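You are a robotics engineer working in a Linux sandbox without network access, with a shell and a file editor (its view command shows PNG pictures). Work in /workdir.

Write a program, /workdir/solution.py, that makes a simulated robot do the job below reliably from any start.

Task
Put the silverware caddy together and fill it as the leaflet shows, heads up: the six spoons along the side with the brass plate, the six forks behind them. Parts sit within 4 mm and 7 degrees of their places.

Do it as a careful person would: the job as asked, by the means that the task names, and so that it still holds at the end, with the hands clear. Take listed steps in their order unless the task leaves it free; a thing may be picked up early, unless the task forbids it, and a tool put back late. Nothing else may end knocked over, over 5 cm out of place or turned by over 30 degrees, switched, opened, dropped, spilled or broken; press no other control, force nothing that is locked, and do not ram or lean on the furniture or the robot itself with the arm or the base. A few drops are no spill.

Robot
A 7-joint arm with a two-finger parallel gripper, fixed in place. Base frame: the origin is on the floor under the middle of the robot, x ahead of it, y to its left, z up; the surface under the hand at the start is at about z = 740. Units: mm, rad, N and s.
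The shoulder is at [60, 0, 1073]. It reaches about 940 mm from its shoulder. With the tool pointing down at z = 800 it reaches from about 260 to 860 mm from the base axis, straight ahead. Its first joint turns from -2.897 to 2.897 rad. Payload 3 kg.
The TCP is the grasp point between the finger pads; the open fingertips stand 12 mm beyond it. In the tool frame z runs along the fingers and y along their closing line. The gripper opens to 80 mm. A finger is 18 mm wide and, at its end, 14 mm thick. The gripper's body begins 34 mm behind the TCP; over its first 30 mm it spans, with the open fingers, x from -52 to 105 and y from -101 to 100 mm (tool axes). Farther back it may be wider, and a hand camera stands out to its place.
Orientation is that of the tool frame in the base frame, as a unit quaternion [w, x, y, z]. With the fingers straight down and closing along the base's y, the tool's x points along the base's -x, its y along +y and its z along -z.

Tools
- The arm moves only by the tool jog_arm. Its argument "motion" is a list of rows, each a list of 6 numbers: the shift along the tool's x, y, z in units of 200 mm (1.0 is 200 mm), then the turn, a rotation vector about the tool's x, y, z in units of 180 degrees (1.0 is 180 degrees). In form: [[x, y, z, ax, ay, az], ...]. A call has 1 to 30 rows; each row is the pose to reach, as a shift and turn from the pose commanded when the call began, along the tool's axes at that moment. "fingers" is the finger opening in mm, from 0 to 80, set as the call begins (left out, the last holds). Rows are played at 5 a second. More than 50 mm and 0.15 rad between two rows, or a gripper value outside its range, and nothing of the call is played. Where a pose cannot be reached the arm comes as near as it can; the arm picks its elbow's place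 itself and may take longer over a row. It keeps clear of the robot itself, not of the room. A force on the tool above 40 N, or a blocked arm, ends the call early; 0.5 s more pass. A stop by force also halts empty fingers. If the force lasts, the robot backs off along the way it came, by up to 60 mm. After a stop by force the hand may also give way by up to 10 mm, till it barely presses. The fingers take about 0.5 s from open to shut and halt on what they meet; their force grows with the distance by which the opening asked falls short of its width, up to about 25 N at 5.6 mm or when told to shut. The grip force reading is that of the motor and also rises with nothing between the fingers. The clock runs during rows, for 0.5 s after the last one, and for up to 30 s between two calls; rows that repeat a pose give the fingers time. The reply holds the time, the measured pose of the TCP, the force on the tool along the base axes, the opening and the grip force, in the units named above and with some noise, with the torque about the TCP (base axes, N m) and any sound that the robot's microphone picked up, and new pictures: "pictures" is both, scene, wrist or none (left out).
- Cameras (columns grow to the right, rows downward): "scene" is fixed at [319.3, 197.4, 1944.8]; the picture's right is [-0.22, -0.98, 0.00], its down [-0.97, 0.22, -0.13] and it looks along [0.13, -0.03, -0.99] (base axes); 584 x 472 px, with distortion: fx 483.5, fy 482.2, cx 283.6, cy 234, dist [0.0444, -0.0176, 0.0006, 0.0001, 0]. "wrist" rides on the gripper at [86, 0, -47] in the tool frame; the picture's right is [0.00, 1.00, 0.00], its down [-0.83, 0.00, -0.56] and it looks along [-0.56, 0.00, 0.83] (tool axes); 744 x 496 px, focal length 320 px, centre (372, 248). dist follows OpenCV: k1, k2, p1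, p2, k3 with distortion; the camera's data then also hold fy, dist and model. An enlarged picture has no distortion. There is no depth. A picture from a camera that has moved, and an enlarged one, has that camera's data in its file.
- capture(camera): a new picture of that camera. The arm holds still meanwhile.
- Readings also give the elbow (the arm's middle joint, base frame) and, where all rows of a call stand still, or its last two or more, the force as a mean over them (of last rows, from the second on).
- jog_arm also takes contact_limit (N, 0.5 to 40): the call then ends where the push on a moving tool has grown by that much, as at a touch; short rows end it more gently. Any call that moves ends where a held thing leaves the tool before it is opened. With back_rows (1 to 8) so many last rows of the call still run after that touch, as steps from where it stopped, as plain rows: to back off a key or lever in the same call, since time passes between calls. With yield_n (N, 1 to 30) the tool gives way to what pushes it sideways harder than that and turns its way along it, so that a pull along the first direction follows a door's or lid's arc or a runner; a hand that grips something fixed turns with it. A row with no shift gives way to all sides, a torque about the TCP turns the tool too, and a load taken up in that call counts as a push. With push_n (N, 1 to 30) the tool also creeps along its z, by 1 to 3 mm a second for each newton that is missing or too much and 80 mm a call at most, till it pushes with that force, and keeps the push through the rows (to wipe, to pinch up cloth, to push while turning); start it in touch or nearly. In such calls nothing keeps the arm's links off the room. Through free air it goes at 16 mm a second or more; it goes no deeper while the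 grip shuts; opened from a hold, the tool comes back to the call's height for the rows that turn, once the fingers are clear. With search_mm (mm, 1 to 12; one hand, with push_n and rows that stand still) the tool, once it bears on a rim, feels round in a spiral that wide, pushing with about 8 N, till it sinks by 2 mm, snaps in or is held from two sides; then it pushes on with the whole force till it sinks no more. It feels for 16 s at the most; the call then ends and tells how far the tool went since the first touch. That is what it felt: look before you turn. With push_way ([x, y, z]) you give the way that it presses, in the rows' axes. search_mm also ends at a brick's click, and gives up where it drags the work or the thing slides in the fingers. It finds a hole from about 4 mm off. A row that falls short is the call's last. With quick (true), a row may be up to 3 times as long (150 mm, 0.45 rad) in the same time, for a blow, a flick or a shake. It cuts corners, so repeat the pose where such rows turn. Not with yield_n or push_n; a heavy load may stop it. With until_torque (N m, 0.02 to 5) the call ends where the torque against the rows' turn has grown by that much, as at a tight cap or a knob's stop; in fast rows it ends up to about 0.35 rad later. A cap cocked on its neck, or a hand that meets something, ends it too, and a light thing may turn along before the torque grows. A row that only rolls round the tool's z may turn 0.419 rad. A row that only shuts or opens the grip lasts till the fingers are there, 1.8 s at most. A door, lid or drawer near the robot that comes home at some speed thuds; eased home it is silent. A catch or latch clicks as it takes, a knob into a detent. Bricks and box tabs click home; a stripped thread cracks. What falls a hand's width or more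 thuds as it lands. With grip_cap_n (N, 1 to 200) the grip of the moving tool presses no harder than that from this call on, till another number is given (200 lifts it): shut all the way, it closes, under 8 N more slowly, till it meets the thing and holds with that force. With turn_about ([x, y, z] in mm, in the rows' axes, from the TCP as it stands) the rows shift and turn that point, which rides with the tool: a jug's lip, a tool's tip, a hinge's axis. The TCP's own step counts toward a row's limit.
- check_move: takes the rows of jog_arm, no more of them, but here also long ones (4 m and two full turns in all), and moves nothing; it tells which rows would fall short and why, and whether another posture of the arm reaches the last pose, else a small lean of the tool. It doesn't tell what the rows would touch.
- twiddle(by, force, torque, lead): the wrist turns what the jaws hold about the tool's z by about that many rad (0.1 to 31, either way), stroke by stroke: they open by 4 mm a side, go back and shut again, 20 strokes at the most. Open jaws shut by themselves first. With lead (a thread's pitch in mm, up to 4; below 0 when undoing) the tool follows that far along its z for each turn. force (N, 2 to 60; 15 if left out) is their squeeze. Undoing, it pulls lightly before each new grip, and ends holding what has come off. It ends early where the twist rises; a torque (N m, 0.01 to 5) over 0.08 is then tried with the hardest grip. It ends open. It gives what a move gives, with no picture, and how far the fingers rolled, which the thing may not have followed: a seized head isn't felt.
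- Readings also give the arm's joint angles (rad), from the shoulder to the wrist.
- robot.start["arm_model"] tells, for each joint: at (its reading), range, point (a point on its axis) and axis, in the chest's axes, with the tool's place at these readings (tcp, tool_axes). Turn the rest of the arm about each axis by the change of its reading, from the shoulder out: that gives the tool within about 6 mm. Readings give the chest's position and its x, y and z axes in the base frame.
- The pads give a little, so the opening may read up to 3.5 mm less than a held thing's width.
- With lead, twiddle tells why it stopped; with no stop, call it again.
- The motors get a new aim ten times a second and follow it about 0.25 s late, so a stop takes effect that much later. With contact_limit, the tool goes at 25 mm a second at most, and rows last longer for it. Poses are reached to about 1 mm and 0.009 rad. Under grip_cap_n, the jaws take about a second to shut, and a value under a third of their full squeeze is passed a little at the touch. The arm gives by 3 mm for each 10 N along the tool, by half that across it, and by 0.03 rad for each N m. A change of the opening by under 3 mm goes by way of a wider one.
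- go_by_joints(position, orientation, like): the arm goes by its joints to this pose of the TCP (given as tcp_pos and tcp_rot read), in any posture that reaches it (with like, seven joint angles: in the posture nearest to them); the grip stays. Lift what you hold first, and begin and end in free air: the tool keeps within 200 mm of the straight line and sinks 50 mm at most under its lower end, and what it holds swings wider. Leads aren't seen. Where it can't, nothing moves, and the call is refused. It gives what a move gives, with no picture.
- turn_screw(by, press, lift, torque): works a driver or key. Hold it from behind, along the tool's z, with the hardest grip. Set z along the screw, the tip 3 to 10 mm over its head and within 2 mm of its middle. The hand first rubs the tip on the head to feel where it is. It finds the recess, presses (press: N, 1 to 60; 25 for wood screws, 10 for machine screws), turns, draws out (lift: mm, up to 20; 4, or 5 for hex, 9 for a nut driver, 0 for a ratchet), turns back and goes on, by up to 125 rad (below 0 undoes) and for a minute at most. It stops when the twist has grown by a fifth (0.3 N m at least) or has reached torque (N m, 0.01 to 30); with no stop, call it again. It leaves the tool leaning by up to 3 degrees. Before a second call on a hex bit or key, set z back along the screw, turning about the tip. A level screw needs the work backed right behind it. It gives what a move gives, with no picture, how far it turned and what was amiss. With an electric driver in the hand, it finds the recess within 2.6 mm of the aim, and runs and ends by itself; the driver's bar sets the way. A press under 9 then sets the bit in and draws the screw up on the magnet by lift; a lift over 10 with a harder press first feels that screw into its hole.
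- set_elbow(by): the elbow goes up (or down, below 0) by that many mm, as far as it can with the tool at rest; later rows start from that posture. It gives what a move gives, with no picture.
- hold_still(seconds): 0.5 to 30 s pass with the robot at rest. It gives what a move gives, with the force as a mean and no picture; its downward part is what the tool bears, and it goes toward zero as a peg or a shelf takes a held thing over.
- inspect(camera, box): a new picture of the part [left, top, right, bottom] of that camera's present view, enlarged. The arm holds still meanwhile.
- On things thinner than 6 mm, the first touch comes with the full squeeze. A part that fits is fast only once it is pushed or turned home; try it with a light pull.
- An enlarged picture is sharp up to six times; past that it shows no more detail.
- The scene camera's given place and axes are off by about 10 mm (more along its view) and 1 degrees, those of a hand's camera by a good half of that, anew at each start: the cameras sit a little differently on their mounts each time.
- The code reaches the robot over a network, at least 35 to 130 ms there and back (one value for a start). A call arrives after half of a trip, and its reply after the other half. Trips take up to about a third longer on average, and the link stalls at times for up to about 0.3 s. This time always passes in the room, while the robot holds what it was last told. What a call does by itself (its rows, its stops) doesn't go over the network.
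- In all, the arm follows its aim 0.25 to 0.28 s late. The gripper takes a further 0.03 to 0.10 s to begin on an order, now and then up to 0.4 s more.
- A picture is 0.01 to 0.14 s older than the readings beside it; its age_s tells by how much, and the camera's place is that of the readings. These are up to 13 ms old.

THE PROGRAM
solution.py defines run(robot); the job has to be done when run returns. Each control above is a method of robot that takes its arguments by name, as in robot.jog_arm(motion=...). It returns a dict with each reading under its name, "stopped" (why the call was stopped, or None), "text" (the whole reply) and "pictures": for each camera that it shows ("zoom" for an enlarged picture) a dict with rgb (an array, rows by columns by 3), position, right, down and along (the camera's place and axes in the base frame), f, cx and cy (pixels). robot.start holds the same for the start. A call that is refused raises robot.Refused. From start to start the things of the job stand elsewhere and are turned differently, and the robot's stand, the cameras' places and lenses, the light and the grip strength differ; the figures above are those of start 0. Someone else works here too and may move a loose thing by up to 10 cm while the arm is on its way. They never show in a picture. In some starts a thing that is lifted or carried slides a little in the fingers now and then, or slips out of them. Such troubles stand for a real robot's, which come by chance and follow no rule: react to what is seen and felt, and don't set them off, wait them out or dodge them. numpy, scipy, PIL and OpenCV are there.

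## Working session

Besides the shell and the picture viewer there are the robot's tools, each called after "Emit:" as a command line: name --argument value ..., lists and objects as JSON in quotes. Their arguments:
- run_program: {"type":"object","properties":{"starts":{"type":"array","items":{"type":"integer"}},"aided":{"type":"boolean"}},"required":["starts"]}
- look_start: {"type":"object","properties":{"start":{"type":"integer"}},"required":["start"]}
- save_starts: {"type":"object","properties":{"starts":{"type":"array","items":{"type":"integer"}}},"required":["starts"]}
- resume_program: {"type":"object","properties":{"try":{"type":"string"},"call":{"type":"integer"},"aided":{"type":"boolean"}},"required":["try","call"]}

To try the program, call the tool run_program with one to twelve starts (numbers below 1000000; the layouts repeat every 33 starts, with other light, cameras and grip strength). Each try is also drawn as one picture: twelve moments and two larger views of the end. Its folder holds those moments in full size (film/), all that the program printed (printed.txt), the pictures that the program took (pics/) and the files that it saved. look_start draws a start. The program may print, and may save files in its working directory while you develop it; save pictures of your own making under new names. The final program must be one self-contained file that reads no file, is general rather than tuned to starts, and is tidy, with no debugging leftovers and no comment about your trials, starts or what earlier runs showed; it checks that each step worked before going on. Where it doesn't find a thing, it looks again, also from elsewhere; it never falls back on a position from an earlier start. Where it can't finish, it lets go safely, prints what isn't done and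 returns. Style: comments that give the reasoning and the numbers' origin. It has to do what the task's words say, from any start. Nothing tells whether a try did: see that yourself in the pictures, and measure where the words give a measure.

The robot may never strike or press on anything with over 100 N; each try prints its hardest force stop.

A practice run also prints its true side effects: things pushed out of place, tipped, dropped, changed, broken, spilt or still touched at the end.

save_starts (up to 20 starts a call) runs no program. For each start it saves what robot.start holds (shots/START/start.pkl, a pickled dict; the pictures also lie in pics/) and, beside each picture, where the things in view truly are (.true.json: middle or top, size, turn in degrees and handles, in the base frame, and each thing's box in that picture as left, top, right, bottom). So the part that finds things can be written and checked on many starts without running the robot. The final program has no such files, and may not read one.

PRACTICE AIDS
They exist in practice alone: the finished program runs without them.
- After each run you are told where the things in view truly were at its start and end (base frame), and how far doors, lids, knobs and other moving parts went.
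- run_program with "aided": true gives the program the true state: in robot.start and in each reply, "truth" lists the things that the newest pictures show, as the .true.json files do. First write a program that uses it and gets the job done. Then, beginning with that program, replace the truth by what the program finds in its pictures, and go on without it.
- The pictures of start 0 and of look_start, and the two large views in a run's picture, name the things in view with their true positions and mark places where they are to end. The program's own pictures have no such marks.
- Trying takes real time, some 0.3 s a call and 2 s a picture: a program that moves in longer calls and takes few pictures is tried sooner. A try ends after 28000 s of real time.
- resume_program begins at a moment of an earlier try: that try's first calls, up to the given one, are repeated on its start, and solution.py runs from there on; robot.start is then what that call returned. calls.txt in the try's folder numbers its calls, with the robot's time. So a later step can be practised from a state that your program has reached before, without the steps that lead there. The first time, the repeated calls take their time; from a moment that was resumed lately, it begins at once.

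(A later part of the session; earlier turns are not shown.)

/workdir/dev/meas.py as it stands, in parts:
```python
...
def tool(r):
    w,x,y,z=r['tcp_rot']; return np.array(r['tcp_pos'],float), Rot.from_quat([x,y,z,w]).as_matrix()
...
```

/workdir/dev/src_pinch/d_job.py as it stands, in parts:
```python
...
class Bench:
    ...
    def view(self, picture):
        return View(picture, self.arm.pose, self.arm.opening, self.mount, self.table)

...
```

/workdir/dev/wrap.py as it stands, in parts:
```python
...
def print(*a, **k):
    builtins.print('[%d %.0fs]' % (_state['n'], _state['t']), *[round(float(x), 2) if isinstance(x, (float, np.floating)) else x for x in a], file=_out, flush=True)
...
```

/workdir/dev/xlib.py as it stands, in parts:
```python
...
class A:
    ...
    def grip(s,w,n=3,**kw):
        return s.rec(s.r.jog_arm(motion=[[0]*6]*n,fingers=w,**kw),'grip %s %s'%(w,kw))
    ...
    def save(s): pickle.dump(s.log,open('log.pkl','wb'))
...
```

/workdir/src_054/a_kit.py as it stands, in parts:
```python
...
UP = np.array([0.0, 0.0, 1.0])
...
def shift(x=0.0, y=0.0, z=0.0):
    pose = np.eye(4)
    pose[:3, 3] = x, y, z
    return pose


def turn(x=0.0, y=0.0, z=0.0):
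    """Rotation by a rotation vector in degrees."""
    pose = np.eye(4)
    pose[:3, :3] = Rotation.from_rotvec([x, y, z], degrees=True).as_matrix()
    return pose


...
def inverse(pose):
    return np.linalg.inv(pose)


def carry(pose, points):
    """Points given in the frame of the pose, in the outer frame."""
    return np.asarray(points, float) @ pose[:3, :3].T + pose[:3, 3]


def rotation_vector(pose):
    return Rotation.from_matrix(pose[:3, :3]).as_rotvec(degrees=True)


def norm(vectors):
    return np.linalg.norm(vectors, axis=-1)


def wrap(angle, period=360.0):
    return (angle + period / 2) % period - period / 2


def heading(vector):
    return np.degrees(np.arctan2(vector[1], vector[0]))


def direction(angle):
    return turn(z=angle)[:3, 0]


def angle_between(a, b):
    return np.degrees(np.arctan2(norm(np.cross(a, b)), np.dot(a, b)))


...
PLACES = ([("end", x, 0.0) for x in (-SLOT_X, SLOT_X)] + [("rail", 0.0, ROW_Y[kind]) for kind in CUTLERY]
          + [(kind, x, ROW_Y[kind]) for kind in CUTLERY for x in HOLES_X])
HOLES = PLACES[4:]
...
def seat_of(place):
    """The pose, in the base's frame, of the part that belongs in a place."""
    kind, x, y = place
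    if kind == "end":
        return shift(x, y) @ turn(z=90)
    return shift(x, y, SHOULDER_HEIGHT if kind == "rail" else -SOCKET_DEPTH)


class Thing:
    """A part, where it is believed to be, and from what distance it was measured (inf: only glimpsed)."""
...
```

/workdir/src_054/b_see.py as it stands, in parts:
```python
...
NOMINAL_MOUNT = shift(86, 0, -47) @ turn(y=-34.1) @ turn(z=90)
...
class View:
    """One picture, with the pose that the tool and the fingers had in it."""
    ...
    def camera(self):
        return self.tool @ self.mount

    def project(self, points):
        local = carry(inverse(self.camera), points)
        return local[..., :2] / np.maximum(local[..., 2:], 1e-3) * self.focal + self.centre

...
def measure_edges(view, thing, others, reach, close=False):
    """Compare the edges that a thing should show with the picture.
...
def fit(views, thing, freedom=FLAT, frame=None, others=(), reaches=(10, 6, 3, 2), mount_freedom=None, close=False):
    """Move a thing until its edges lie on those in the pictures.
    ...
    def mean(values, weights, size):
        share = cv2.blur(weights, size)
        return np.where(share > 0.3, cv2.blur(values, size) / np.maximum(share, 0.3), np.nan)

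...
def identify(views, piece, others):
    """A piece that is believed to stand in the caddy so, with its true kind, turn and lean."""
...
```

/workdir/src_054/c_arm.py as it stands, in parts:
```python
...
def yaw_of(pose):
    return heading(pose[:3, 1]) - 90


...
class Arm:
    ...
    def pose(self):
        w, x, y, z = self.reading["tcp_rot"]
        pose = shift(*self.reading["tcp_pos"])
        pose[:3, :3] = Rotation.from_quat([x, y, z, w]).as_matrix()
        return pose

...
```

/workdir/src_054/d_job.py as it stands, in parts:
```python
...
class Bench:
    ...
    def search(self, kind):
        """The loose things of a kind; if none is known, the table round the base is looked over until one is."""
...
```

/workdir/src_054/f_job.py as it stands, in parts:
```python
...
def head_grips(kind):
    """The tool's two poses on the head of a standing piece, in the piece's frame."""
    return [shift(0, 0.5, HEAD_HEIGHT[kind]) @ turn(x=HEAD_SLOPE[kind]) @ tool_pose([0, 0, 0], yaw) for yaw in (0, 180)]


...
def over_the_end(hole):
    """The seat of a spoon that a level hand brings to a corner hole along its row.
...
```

View /workdir/dev/m.png

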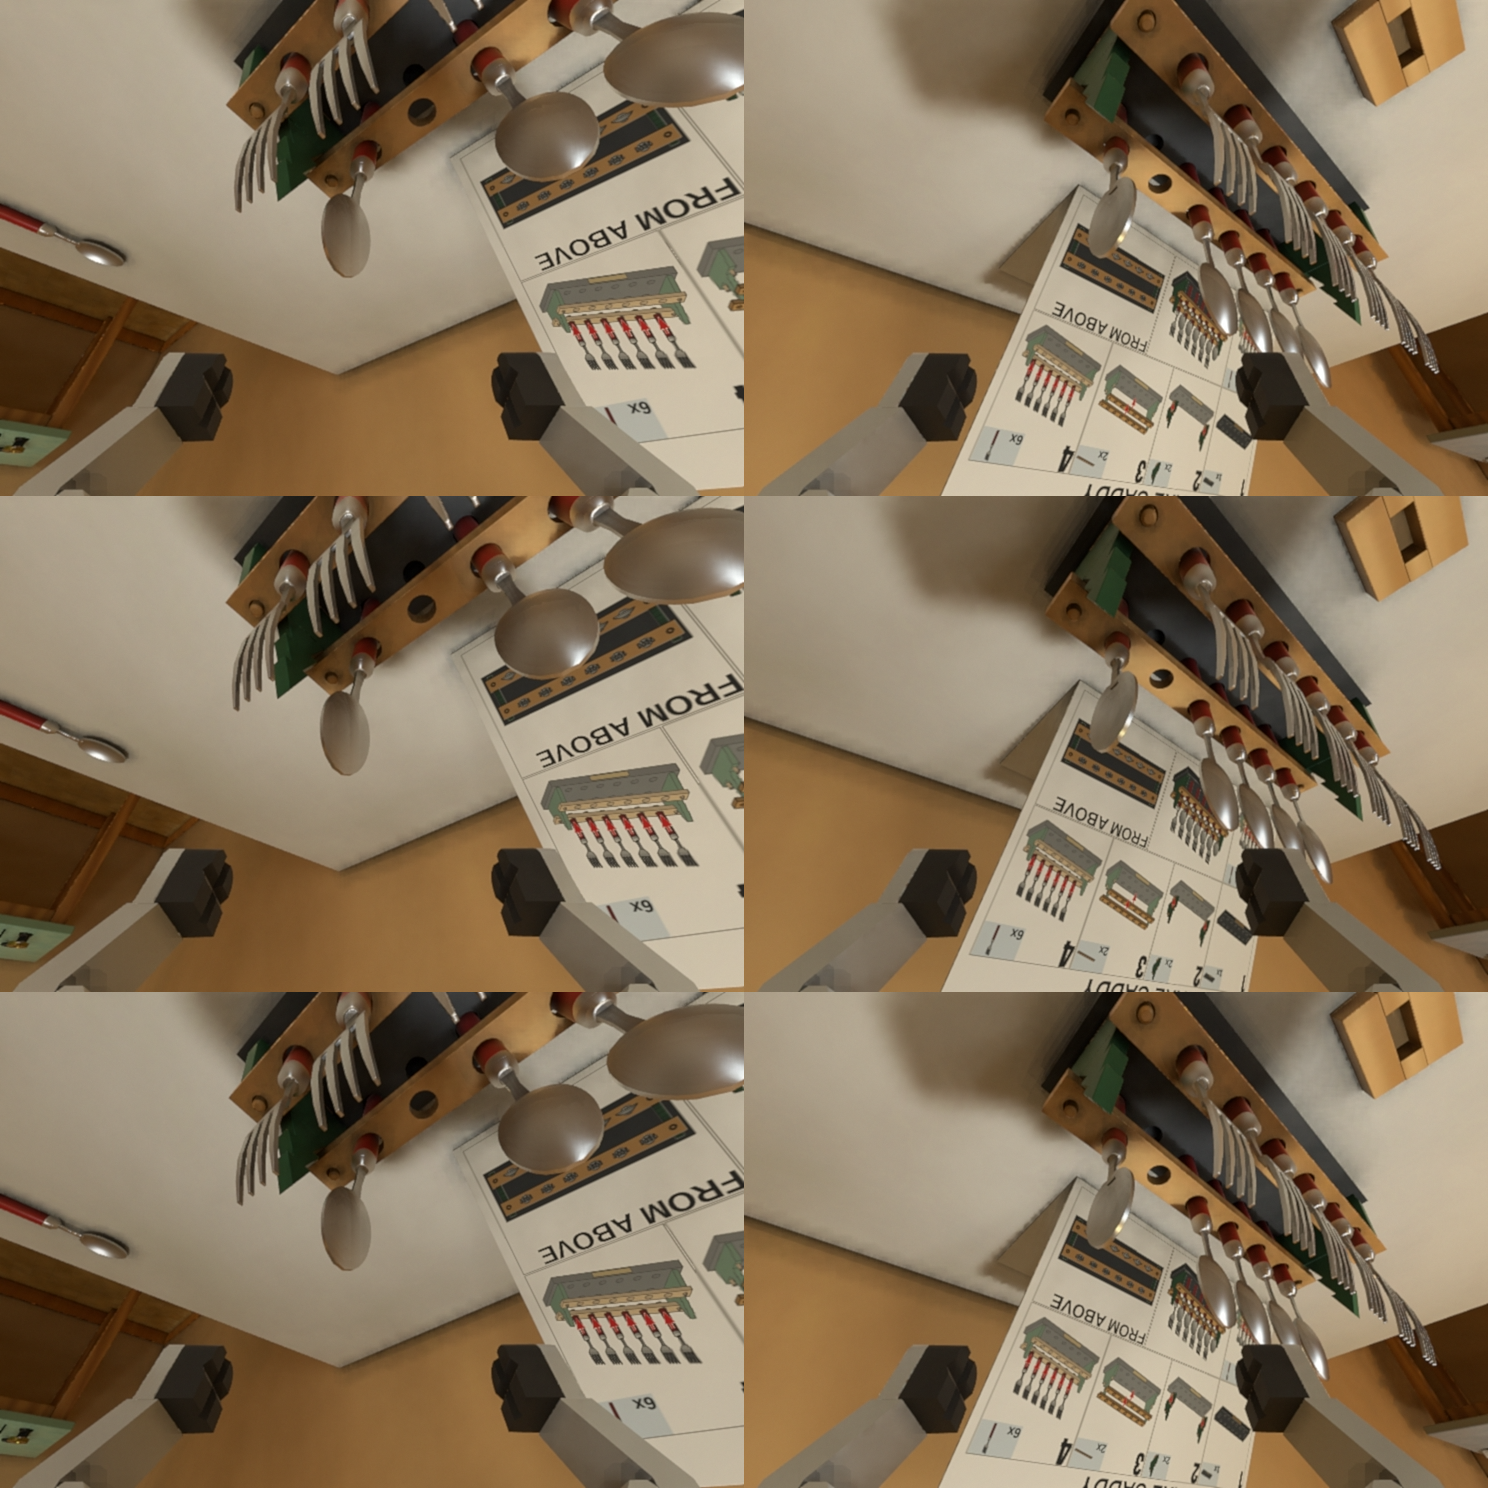

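```bash
cd /workdir && ls runs/054_start518/pics | grep png | head -14 | tr '\n' ' '; cat > dev/g1.py <<'EOF'
import sys, json, glob, re
src=''.join(open(f).read() for f in sorted(glob.glob('/workdir/src/*.py')))
exec(src)
from PIL import Image
np.set_printoptions(precision=2, suppress=True, linewidth=200)
def load(run,n,mount=None,table=740.):
    j=json.load(open(f'/workdir/runs/{run}/pics/{n:03d}_wrist.json'))
    cam=np.eye(4); R=np.array([j['right'],j['down'],j['along']]).T
    u,s,vt=np.linalg.svd(R); cam[:3,:3]=u@vt; cam[:3,3]=j['position']
    j['rgb']=np.array(Image.open(f'/workdir/runs/{run}/pics/{n:03d}_wrist.png').convert('RGB'))
    return View(j,cam@inverse(NOMINAL_MOUNT),80,NOMINAL_MOUNT if mount is None else mount,table)
def numbers(run): return sorted(int(re.search(r'(\d+)_wrist',f).group(1)) for f in glob.glob(f'/workdir/runs/{run}/pics/*_wrist.json'))
def draw(view,things,scale=1,colour=(0,255,0),im=None):
    if im is None: im=cv2.resize(view.rgb.astype(np.uint8),None,fx=scale,fy=scale,interpolation=cv2.INTER_CUBIC)
    for t in things:
        pts,_,off,found=measure_edges(view,t,[],2.5,True)
        for p in view.project(pts): cv2.circle(im,tuple(int(round(x)) for x in (p+.5)*scale-.5),1,colour,-1)
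    return im
if __name__=='__main__':
    run=sys.argv[1]
    for n in numbers(run)[:12]:
        v=load(run,n); print(n,v.tool[:3,3],yaw_of(v.tool),angle_between(v.tool[:3,2],-UP))
EOF
python3 dev/g1.py 054_start518; sed -n 55,172p src/b_see.py; grep -n "def distinct" -A14 src/b_see.py
```

```text
000_scene.png 000_wrist.png 001_wrist.png 002_wrist.png 004_wrist.png 005_wrist.png 007_wrist.png 008_wrist.png 010_wrist.png 011_wrist.png 013_wrist.png 020_wrist.png 022_wrist.png 023_wrist.png 0 [ 140.08  514.68 1032.54] -0.05145007361244325 0.10801855403472807
1 [ 147.45  560.25 1072.12] 81.26677240876538 7.832569504509459
2 [-145.06  528.18 1072.76] -249.1208393107987 8.02233206729436
4 [ 416.43  444.24 1072.59] 51.36699813301817 8.004036393047087
5 [598.49 524.72 988.62] -244.56534599507143 0.055769824897736284
7 [491.92 506.54 960.99] 40.4738472058406 14.162505586664418
8 [525.76 608.37 990.6 ] -34.75885000881986 0.24812349208053439
10 [536.3  399.52 964.75] 40.43921810642843 3.7699064809811236
11 [337.77 493.27 969.26] 40.61256022961305 12.21438786542901
13 [518.6  538.88 908.75] -139.5398191290353 0.20193298749939914
20 [ 306.72  294.34 1051.58] 50.32984555097889 11.920680019993972
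22 [333.71 372.47 994.54] 65.10924788263563 12.083020204362759
    def distance(self, thing, others=()):
        """How far off a thing is, as the plain camera would have to be; inf if part of it is hidden."""
        if self.shows(thing.points, others).mean() < 0.9:
            return np.inf
        return norm(thing.middle - self.camera[:3, 3]) * 320 / self.focal

    def colours(self, pixels):
        where = np.moveaxis(pixels[..., ::-1], -1, 0)
        return np.stack([map_coordinates(self.rgb[..., c], where, order=1, mode="nearest")
                         for c in range(3)], -1)

    def tint(self, colour):
        """For each pixel, how much it has of that colour."""
        return np.log(cv2.GaussianBlur(self.rgb, (0, 0), 0.8) + BLACK_LEVEL) @ colour.astype(np.float32)

    def table_tint(self, colour):
        """The tint of the table, which is the bluest large surface in this brown room."""
        coarse = self.rgb[::8, ::8].reshape(-1, 3)
        bright = coarse[coarse[:, 2] >= np.percentile(coarse[:, 2], 80)]
        return np.log(np.median(bright, 0) + BLACK_LEVEL) @ colour


def find_edges(view, pixels, normals, colour, reach):
    """Search along the normals for the step from a colour to its surroundings.

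    Without a colour any step will do. Gives its offset in pixels and its
    contrast, as a logarithmic ratio; 0 where there is no step.
    """
    steps = np.arange(-reach - 2, reach + 2.1, 0.5)
    line = pixels[:, None] + normals[:, None] * steps[:, None]
    along = normals[:, None, ::-1] * [1, -1]
    profile = sum(view.colours(line + k * along) for k in (-1, 0, 1)) / 3
    logs = np.log(profile + BLACK_LEVEL)
    slope = norm(profile[:, 1:-5] + profile[:, 2:-4] - profile[:, 4:-2] - profile[:, 5:-1])
    contrast = logs[:, :-6] - logs[:, 6:]
    likeness = 1.0
    if colour is None:
        contrast = norm(contrast) / np.sqrt(3)
    else:
        contrast = (contrast @ np.atleast_2d(colour).T).max(-1, initial=0)
        # A neighbour's edge may be the stronger one, but it has another hue on its inner side.
        hue = logs[:, :-6] @ WOOD
        likeness = 1 / (1 + ((hue - np.median(hue[:, 0])) / 0.25) ** 2)
    # The contrast helps to choose the edge, but it peaks on the dark side of
    # it; the slope of the plain values places it without that bias.
    chosen = (slope * np.minimum(contrast, 1.0) * likeness).argmax(1)
    near = abs(np.arange(slope.shape[1]) - chosen[:, None]) <= 2
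    best = np.clip((slope * near).argmax(1), 1, slope.shape[1] - 2)
    rows = np.arange(len(pixels))
    before, peak, after = (slope[rows, best + k] for k in (-1, 0, 1))
    between = np.clip((before - after) / np.minimum(before - 2 * peak + after, -1e-6), -1, 1) / 4
    return steps[3:-3][best] + between, contrast[rows, best] * (peak >= np.maximum(before, after))


def contour(view, solid, pose):
    """Points and tangents, in the base frame, of a solid's outline in this view."""
    sight = carry(inverse(pose), view.camera[:3, 3]) - solid.points
    on_outline = (sight * solid.first).sum(1) * (sight * solid.second).sum(1) < 0
    return carry(pose, solid.points[on_outline]), solid.tangents[on_outline] @ pose[:3, :3].T


def edge_normals(view, points, tangents):
    """Pixels of points on an edge, and the edge's normal in the picture there."""
    pixels = view.project(points)
    along = view.project(points + 0.1 * tangents) - pixels
    return pixels, along[:, ::-1] * [1, -1] / np.maximum(norm(along), 1e-9)[:, None]


def measure_edges(view, thing, others, reach, close=False):
    """Compare the edges that a thing should show with the picture.

    For each point of its coloured outline and of its rims: the point, how its
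    pixel moves along the edge's normal per mm, the offset in pixels of the
    edge that was found, and whether one was found at all. From close by, paint
    pales toward its outline but steel is clear, so any step on any lump counts.
    """
    back, eye = inverse(thing.pose), view.camera[:3, 3]
    coloured = [solid for solid in thing.shape.solids if close or solid.colour is not None]
    groups = []
    for solid in coloured:
        points, tangents = contour(view, solid, thing.pose)
        keep = view.shows(points, others)
        for other in thing.shape.solids:
            # A lump of the same colour spoils the outline even from behind.
            if other is not solid:
                alike = other.colour is solid.colour
                entry = other.entry(carry(back, eye), carry(back, points), -0.5 if not alike else 0.3 if close else 1.0)
                keep &= entry > (1e9 if alike else 0.97)
        groups.append((points[keep], tangents[keep], solid))
    # Rims repeat, so they may only take part once the outline has the thing nearly in place.
    if len(thing.shape.rims) and reach <= 4 and thing.stands:
        points = carry(thing.pose, thing.shape.rims[:, 0])
        keep = view.shows(points, others)
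        groups.append((points[keep], thing.shape.rims[keep, 1] @ thing.pose[:3, :3].T, None))

    found = [(np.zeros((0, 3)), np.zeros((0, 3)), np.zeros(0), np.zeros(0, bool))]
    for points, tangents, solid in groups:
        if not len(points):
            continue
        pixels, normals = edge_normals(view, points, tangents)
        if solid is None:
            offsets, contrast = find_edges(view, pixels, normals, None, min(reach, 2.5))
        else:
            inward = carry(thing.pose, solid.corners.mean(0)) - points
            inward -= tangents * (inward * tangents).sum(1)[:, None]
            normals *= -np.sign(((view.project(points + 0.01 * inward) - pixels) * normals).sum(1))[:, None]
            offsets, contrast = find_edges(view, pixels, normals, None if close else solid.colour, reach)
        rate = np.stack([((view.project(points + 0.01 * axis) - pixels) * normals).sum(1)
                         for axis in np.eye(3)], 1) / 0.01
        # 0.1 is a step of a tenth in brightness or colour, well over the grain.
        found.append((points, rate, offsets, contrast > 0.1))
    return [np.concatenate(column) for column in zip(*found)]


# How far a fit may move a thing: mm along and degrees about the axes of a frame.
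FLAT = (30, 30, 0, 0, 0, 15)


282:def distinct(scored):
283-    """From pairs of agreement and thing, the things, best first and none twice."""
284-    things = []
285-    for _, thing in sorted(scored, key=lambda pair: -pair[0]):
286-        if not any(thing.overlaps(other) for other in things):
287-            things.append(thing)
288-    return things
289-
290-
291-def set_level(views, thing, heights, others):
292-    """A free fit is good to a few mm; a thing within 5 of resting level at one of these heights does so exactly."""
293-    x, y, z = thing.pose[:3, 3]
294-    height = min(views[0].table + np.array(heights), key=lambda height: abs(height - z))
295-    level = Thing(thing.kind, shift(x, y, height) @ turn(z=heading(thing.pose[:3, 0])))
296-    if norm(level.points - thing.points).max() < 5:
```

```bash
cd /workdir && cat > dev/g2.py <<'EOF'
exec(open('/workdir/dev/g1.py').read().split("if __name__")[0])
run='054_start518'
views=[load(run,n) for n in (5,7,8,10,11)]
base=Thing('base',shift(471,495,766)@turn(z=130))
print(fit(views, base, (20, 20, 0, 0, 0, 3), reaches=(14, 10, 8, 6, 4, 3, 2, 2), mount_freedom=(10, 10, 10, 1, 1, 1)), base.pose[:3,3],heading(base.pose[:3,0]))
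mount=views[0].mount; print((inverse(NOMINAL_MOUNT)@mount)[:3,3],rotation_vector(inverse(NOMINAL_MOUNT)@mount))
hole=('spoon',-110.,-34.)
fitted=[p for p in PLACES if not (p[0]=='spoon' and p[1]<-60)]
caddy=[base]+[Thing(p[0],base.pose@seat_of(p)) for p in fitted]
seat=over_the_end(hole); ims=[]
for a,b in ((510,511),(523,524),(534,535),(547,548),(558,559),(569,570),(581,582),(592,593)):
    vs=[load(run,n,mount) for n in (a,b)]
    piece=Thing('spoon',base.pose@seat)
    seen=identify(vs,piece,caddy)
    seat=seat@turn(z=heading(seen.pose[:3, 0]) - heading(piece.pose[:3, 0]))
    piece=Thing(seen.kind,base.pose@seat); grip=head_grips(seen.kind)[0]
    print(a,seen.kind,seen.scores,heading(seat[:3,0]),angle_between(seen.pose[:3,2],UP),carry(inverse(piece.pose @ grip) @ seen.pose, grip[:3, 3]), seen.middle, carry(inverse(base.pose)@seen.pose,[0,0,165]))
    if len(ims)<3: ims.append(np.hstack([draw(v,[seen],3)[150:900,700:1500] for v in vs]))
Image.fromarray(np.vstack(ims[:2])).save('dev/m.png')
EOF
python3 dev/g2.py
```

```text
(np.float64(0.8555360281195079), 2845) [471.28 494.65 766.  ] 130.47017349621794
[2.26 1.25 1.2 ] [-0.43  0.28 -0.03]
510 spoon (np.float64(0.2465753424657534), -60) -127.31296041557597 1.4163660569621794 [ 4.34 -1.09 -0.  ] [565.92 432.42 846.19] [-108.23  -29.89  152.94]
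523 spoon (np.float64(0.23972602739726026), 0) -125.66715033477399 1.3685427934417955 [ 4.04 -0.92 -0.01] [566.15 432.55 846.2 ] [-108.4   -30.18  152.95]
534 spoon (np.float64(0.2602739726027397), 0) -123.55281309846829 0.8191285716374029 [ 3.26 -0.36  0.01] [566.35 432.53 846.21] [-108.5   -31.08  152.97]
547 spoon (np.float64(0.2465753424657534), 0) -121.82061011207514 0.7419901456171575 [ 2.83 -0.01  0.02] [566.68 432.52 846.22] [-108.51  -31.59  152.98]
558 spoon (np.float64(0.2465753424657534), 0) -123.80660776634893 1.0949819595633317 [ 3.36 -0.58  0.  ] [566.56 432.59 846.21] [-108.61  -30.89  152.96]
569 spoon (np.float64(0.2328767123287671), 0) -125.35323902390556 1.430772619213193 [ 3.66 -1.7  -0.03] [566.35 432.27 846.18] [-109.27  -30.03  152.93]
581 spoon (np.float64(0.2534246575342466), 0) -122.86520110775436 0.7096299398083555 [ 2.89 -0.3   0.  ] [566.61 432.26 846.22] [-108.68  -31.41  152.98]
592 spoon (np.float64(0.2671232876712329), 0) -122.86676102641994 0.8921440548476398 [ 3.21 -0.56 -0.  ] [566.49 432.44 846.21] [-108.72  -31.    152.97]
```

View /workdir/dev/m.png

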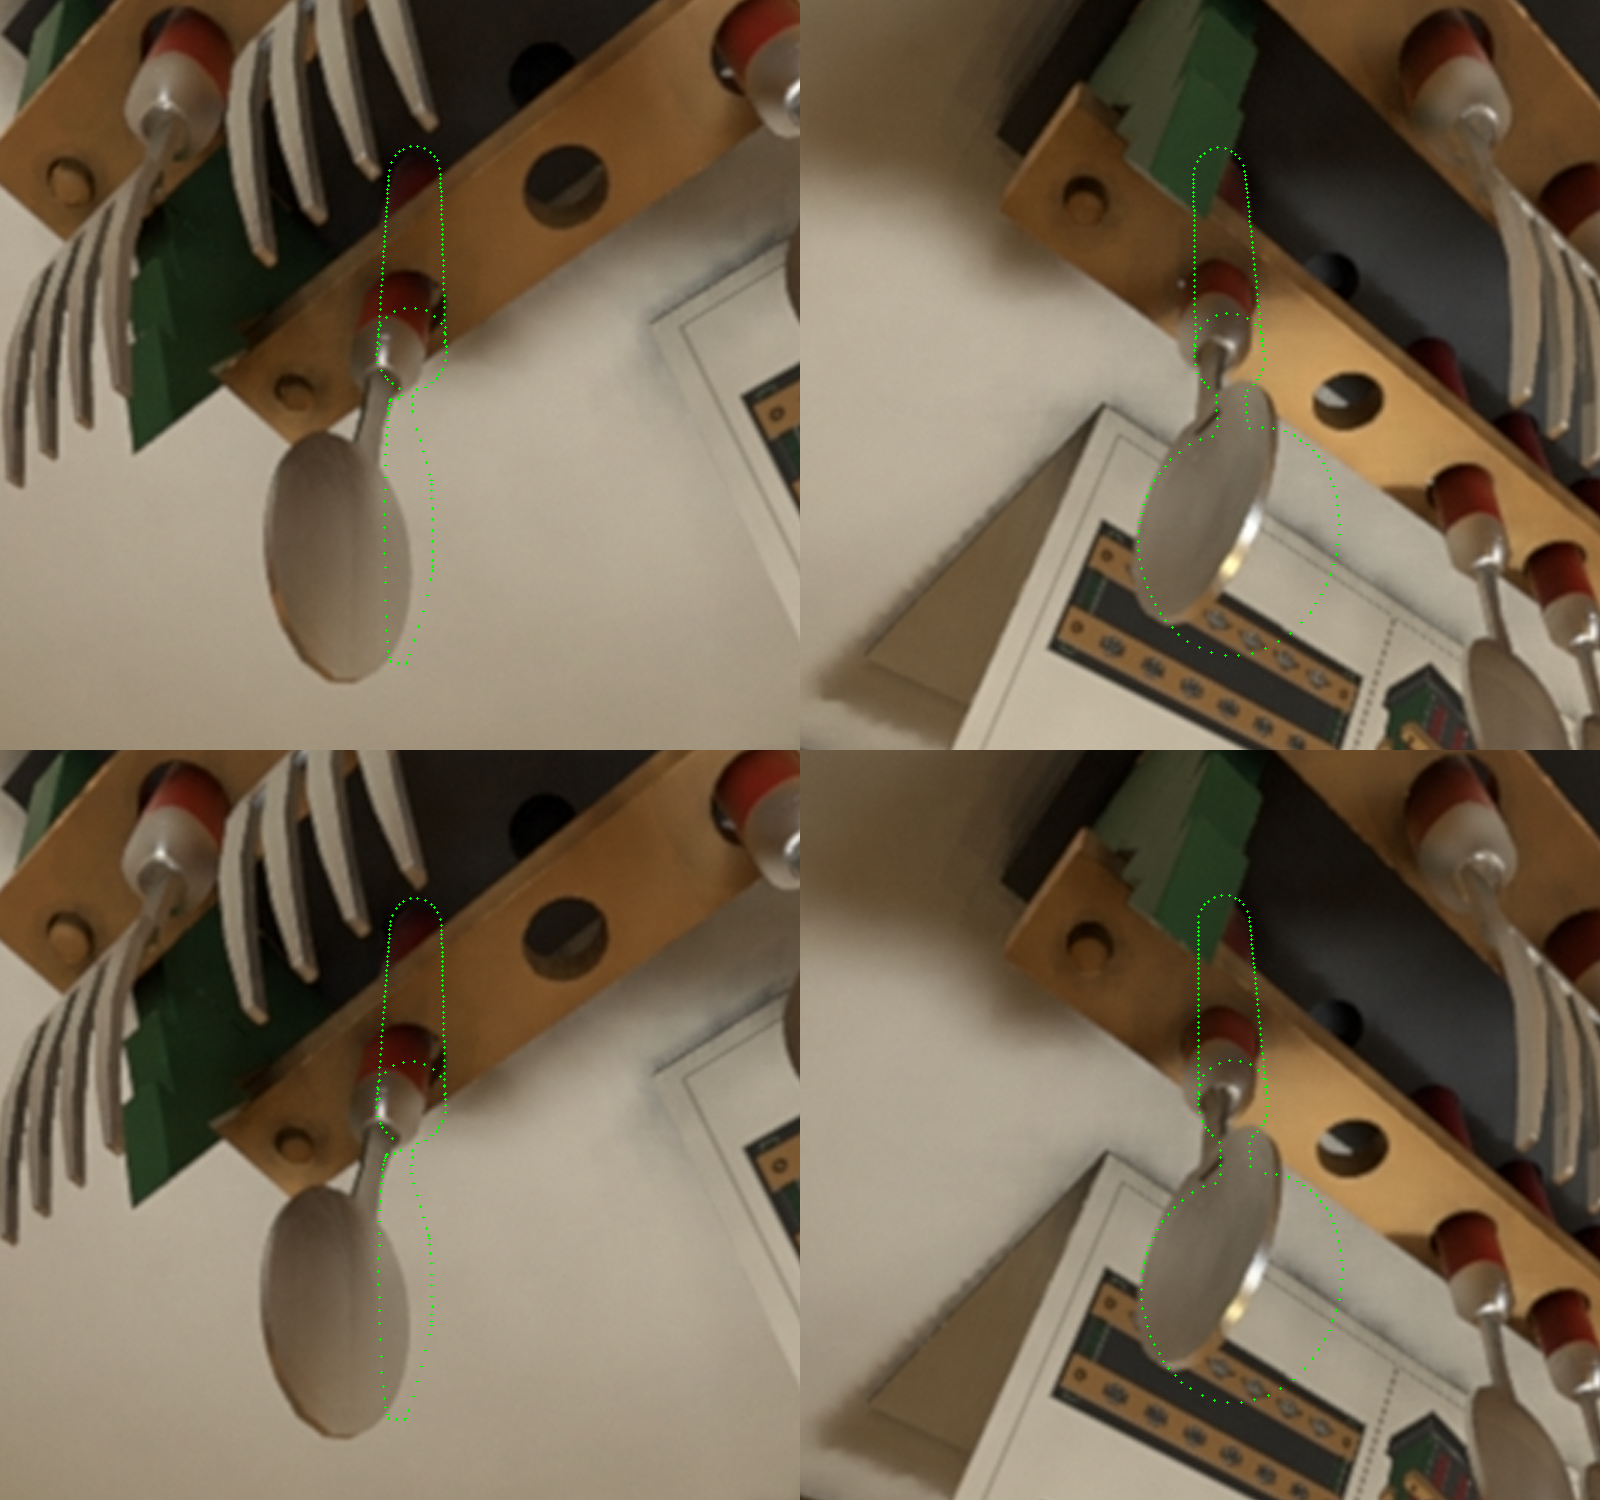

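```bash
cd /workdir && nproc && cat > dev/g3.py <<'EOF'
exec(open('/workdir/dev/g1.py').read().split("if __name__")[0])
import pickle
from multiprocessing import Pool
B={495:(610,129,-89),497:(560,534,-46),500:(553,515,-51),502:(533,499,-43),504:(441,484,-51),506:(450,409,150),508:(524,409,118),511:(618,496,-36),515:(513,462,159),518:(471,495,130),527:(483,369,125)}
def one(s):
    run='054_start%d'%s; N=numbers(run); V={n:load(run,n) for n in N}
    lean={n:angle_between(V[n].tool[:3,2],-UP) for n in N}
    cal=[N[i:i+5] for i in range(len(N)-5) if np.allclose([lean[n] for n in N[i:i+5]],[0,14,0,4,12],atol=1)][-1]
    views=[V[n] for n in cal]; x,y,w=B[s]
    base=Thing('base',shift(x,y,766)@turn(z=w))
    sh=fit(views, base, (20, 20, 0, 0, 0, 3), reaches=(14, 10, 8, 6, 4, 3, 2, 2), mount_freedom=(10, 10, 10, 1, 1, 1))
    mount=views[0].mount; out=[]
    for a,b in zip(N,N[1:]):
        if b==a+1 and a>60 and abs(lean[a]-12)<1 and abs(lean[b]-12)<1 and abs(wrap(yaw_of(V[b].tool)-yaw_of(V[a].tool))-80)<2:
            bearing=yaw_of(V[a].tool)+40; v=V[a]; v.mount=mount; V[b].mount=mount
            p=np.mean([u.camera[:3,3]+150*np.tan(np.radians(38))*direction(yaw_of(u.tool)) for u in (v,V[b])],0)
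            hole=min(HOLES,key=lambda h:norm((carry(base.pose,seat_of(h)[:3,3])-p)[:2]))
            out.append((a,b,hole))
    print(s,sh,base.pose[:3,3],[(a,h[0][0],h[1]) for a,b,h in out],flush=True)
    return run,base.pose,mount,out
with Pool(4) as P: pickle.dump(P.map(one,list(B)),open('/workdir/dev/exams.pkl','wb'))
EOF
OMP_NUM_THREADS=1 python3 dev/g3.py
```

```text
2
500 (np.float64(0.9083942877046325), 2871) [552.8  515.84 766.  ] [(145, 's', -110.0), (225, 's', -110.0), (264, 's', -110.0), (300, 's', -110.0), (337, 's', -110.0), (371, 's', -110.0), (405, 's', -110.0), (436, 's', -110.0), (474, 's', -110.0), (510, 's', -110.0)]
502 (np.float64(0.8839566585110101), 2861) [533.18 499.1  766.  ] [(152, 's', -110.0), (191, 's', -110.0), (230, 's', -110.0), (271, 's', -110.0), (323, 's', -110.0), (355, 's', -110.0), (391, 's', -110.0), (426, 's', -110.0), (461, 's', -110.0), (498, 's', -110.0), (543, 's', -110.0)]
495 (np.float64(0.8477121900104785), 2863) [609.85 128.16 766.  ] [(110, 's', -110.0), (145, 's', -110.0), (176, 's', -110.0), (213, 's', -110.0), (260, 's', -110.0), (309, 's', -110.0), (341, 's', -110.0), (377, 's', -110.0), (415, 's', -110.0), (453, 's', -110.0), (487, 's', -110.0), (528, 's', -110.0)]
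497 (np.float64(0.9209621993127147), 2910) [559.98 533.71 766.  ] [(152, 's', -110.0), (188, 's', -110.0), (226, 's', -110.0), (260, 's', -110.0), (343, 's', -110.0), (380, 's', -110.0), (417, 's', -110.0), (452, 's', -110.0), (538, 's', -110.0)]
504 (np.float64(0.8648744251857092), 2827) [440.82 484.19 766.  ] [(123, 's', -110.0), (164, 's', -110.0), (238, 's', -110.0), (273, 's', -110.0), (323, 's', -110.0), (361, 's', -110.0), (409, 's', -110.0), (449, 's', -110.0), (487, 's', -110.0), (527, 's', -110.0), (566, 's', -110.0)]
508 (np.float64(0.8951245177130831), 2851) [523.93 409.32 766.  ] [(119, 'f', 110.0), (162, 'f', 110.0), (200, 'f', 110.0), (237, 'f', 110.0), (272, 'f', 110.0), (305, 'f', 110.0), (337, 's', -110.0), (373, 's', -110.0), (407, 's', -110.0), (477, 's', -110.0), (533, 's', -110.0), (549, 's', -110.0)]
506 (np.float64(0.8654991243432575), 2855) [451.06 408.65 766.  ] [(130, 'f', -110.0), (176, 'f', -110.0), (214, 'f', -110.0), (259, 'f', -110.0), (300, 'f', -110.0), (338, 'f', -110.0), (374, 's', 110.0), (409, 's', 110.0), (446, 's', 110.0), (487, 's', 110.0), (512, 's', 22.0), (535, 's', 22.0), (571, 's', 110.0), (624, 's', 110.0), (640, 's', 110.0)]
511 (np.float64(0.9035812672176309), 2904) [617.25 495.39 766.  ] [(200, 's', 110.0), (242, 's', 110.0), (277, 's', 110.0), (316, 's', 110.0), (357, 's', 110.0), (404, 's', 110.0), (442, 's', 110.0), (479, 's', 110.0), (518, 's', 110.0), (558, 's', 110.0), (602, 's', 110.0), (650, 's', 110.0)]
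515 (np.float64(0.8860627177700349), 2870) [512.51 462.28 766.  ] [(131, 'f', -110.0), (170, 'f', -110.0), (212, 'f', -110.0), (252, 'f', -110.0), (292, 'f', -110.0), (332, 'f', -110.0), (369, 's', 110.0), (414, 's', 110.0), (453, 's', 110.0), (490, 's', 110.0), (528, 's', 110.0), (581, 's', 110.0), (599, 's', 110.0)]
527 (np.float64(0.8746059544658494), 2855) [483.02 368.9  766.  ] [(150, 'f', 110.0), (226, 'f', 110.0), (262, 'f', 110.0), (297, 'f', 110.0), (332, 'f', 110.0), (376, 's', -110.0), (448, 's', -110.0), (485, 's', -110.0), (520, 's', -110.0), (566, 's', -110.0), (584, 's', -110.0)]
518 (np.float64(0.8555360281195079), 2845) [471.28 494.65 766.  ] [(135, 'f', 110.0), (168, 'f', 110.0), (199, 'f', 110.0), (269, 'f', 110.0), (305, 'f', 110.0), (337, 's', -110.0), (374, 's', -110.0), (406, 's', -110.0), (451, 's', -110.0), (474, 's', -110.0), (510, 's', -110.0), (523, 's', -110.0), (534, 's', -110.0), (547, 's', -110.0), (558, 's', -110.0), (569, 's', -110.0), (581, 's', -110.0), (592, 's', -110.0)]
```

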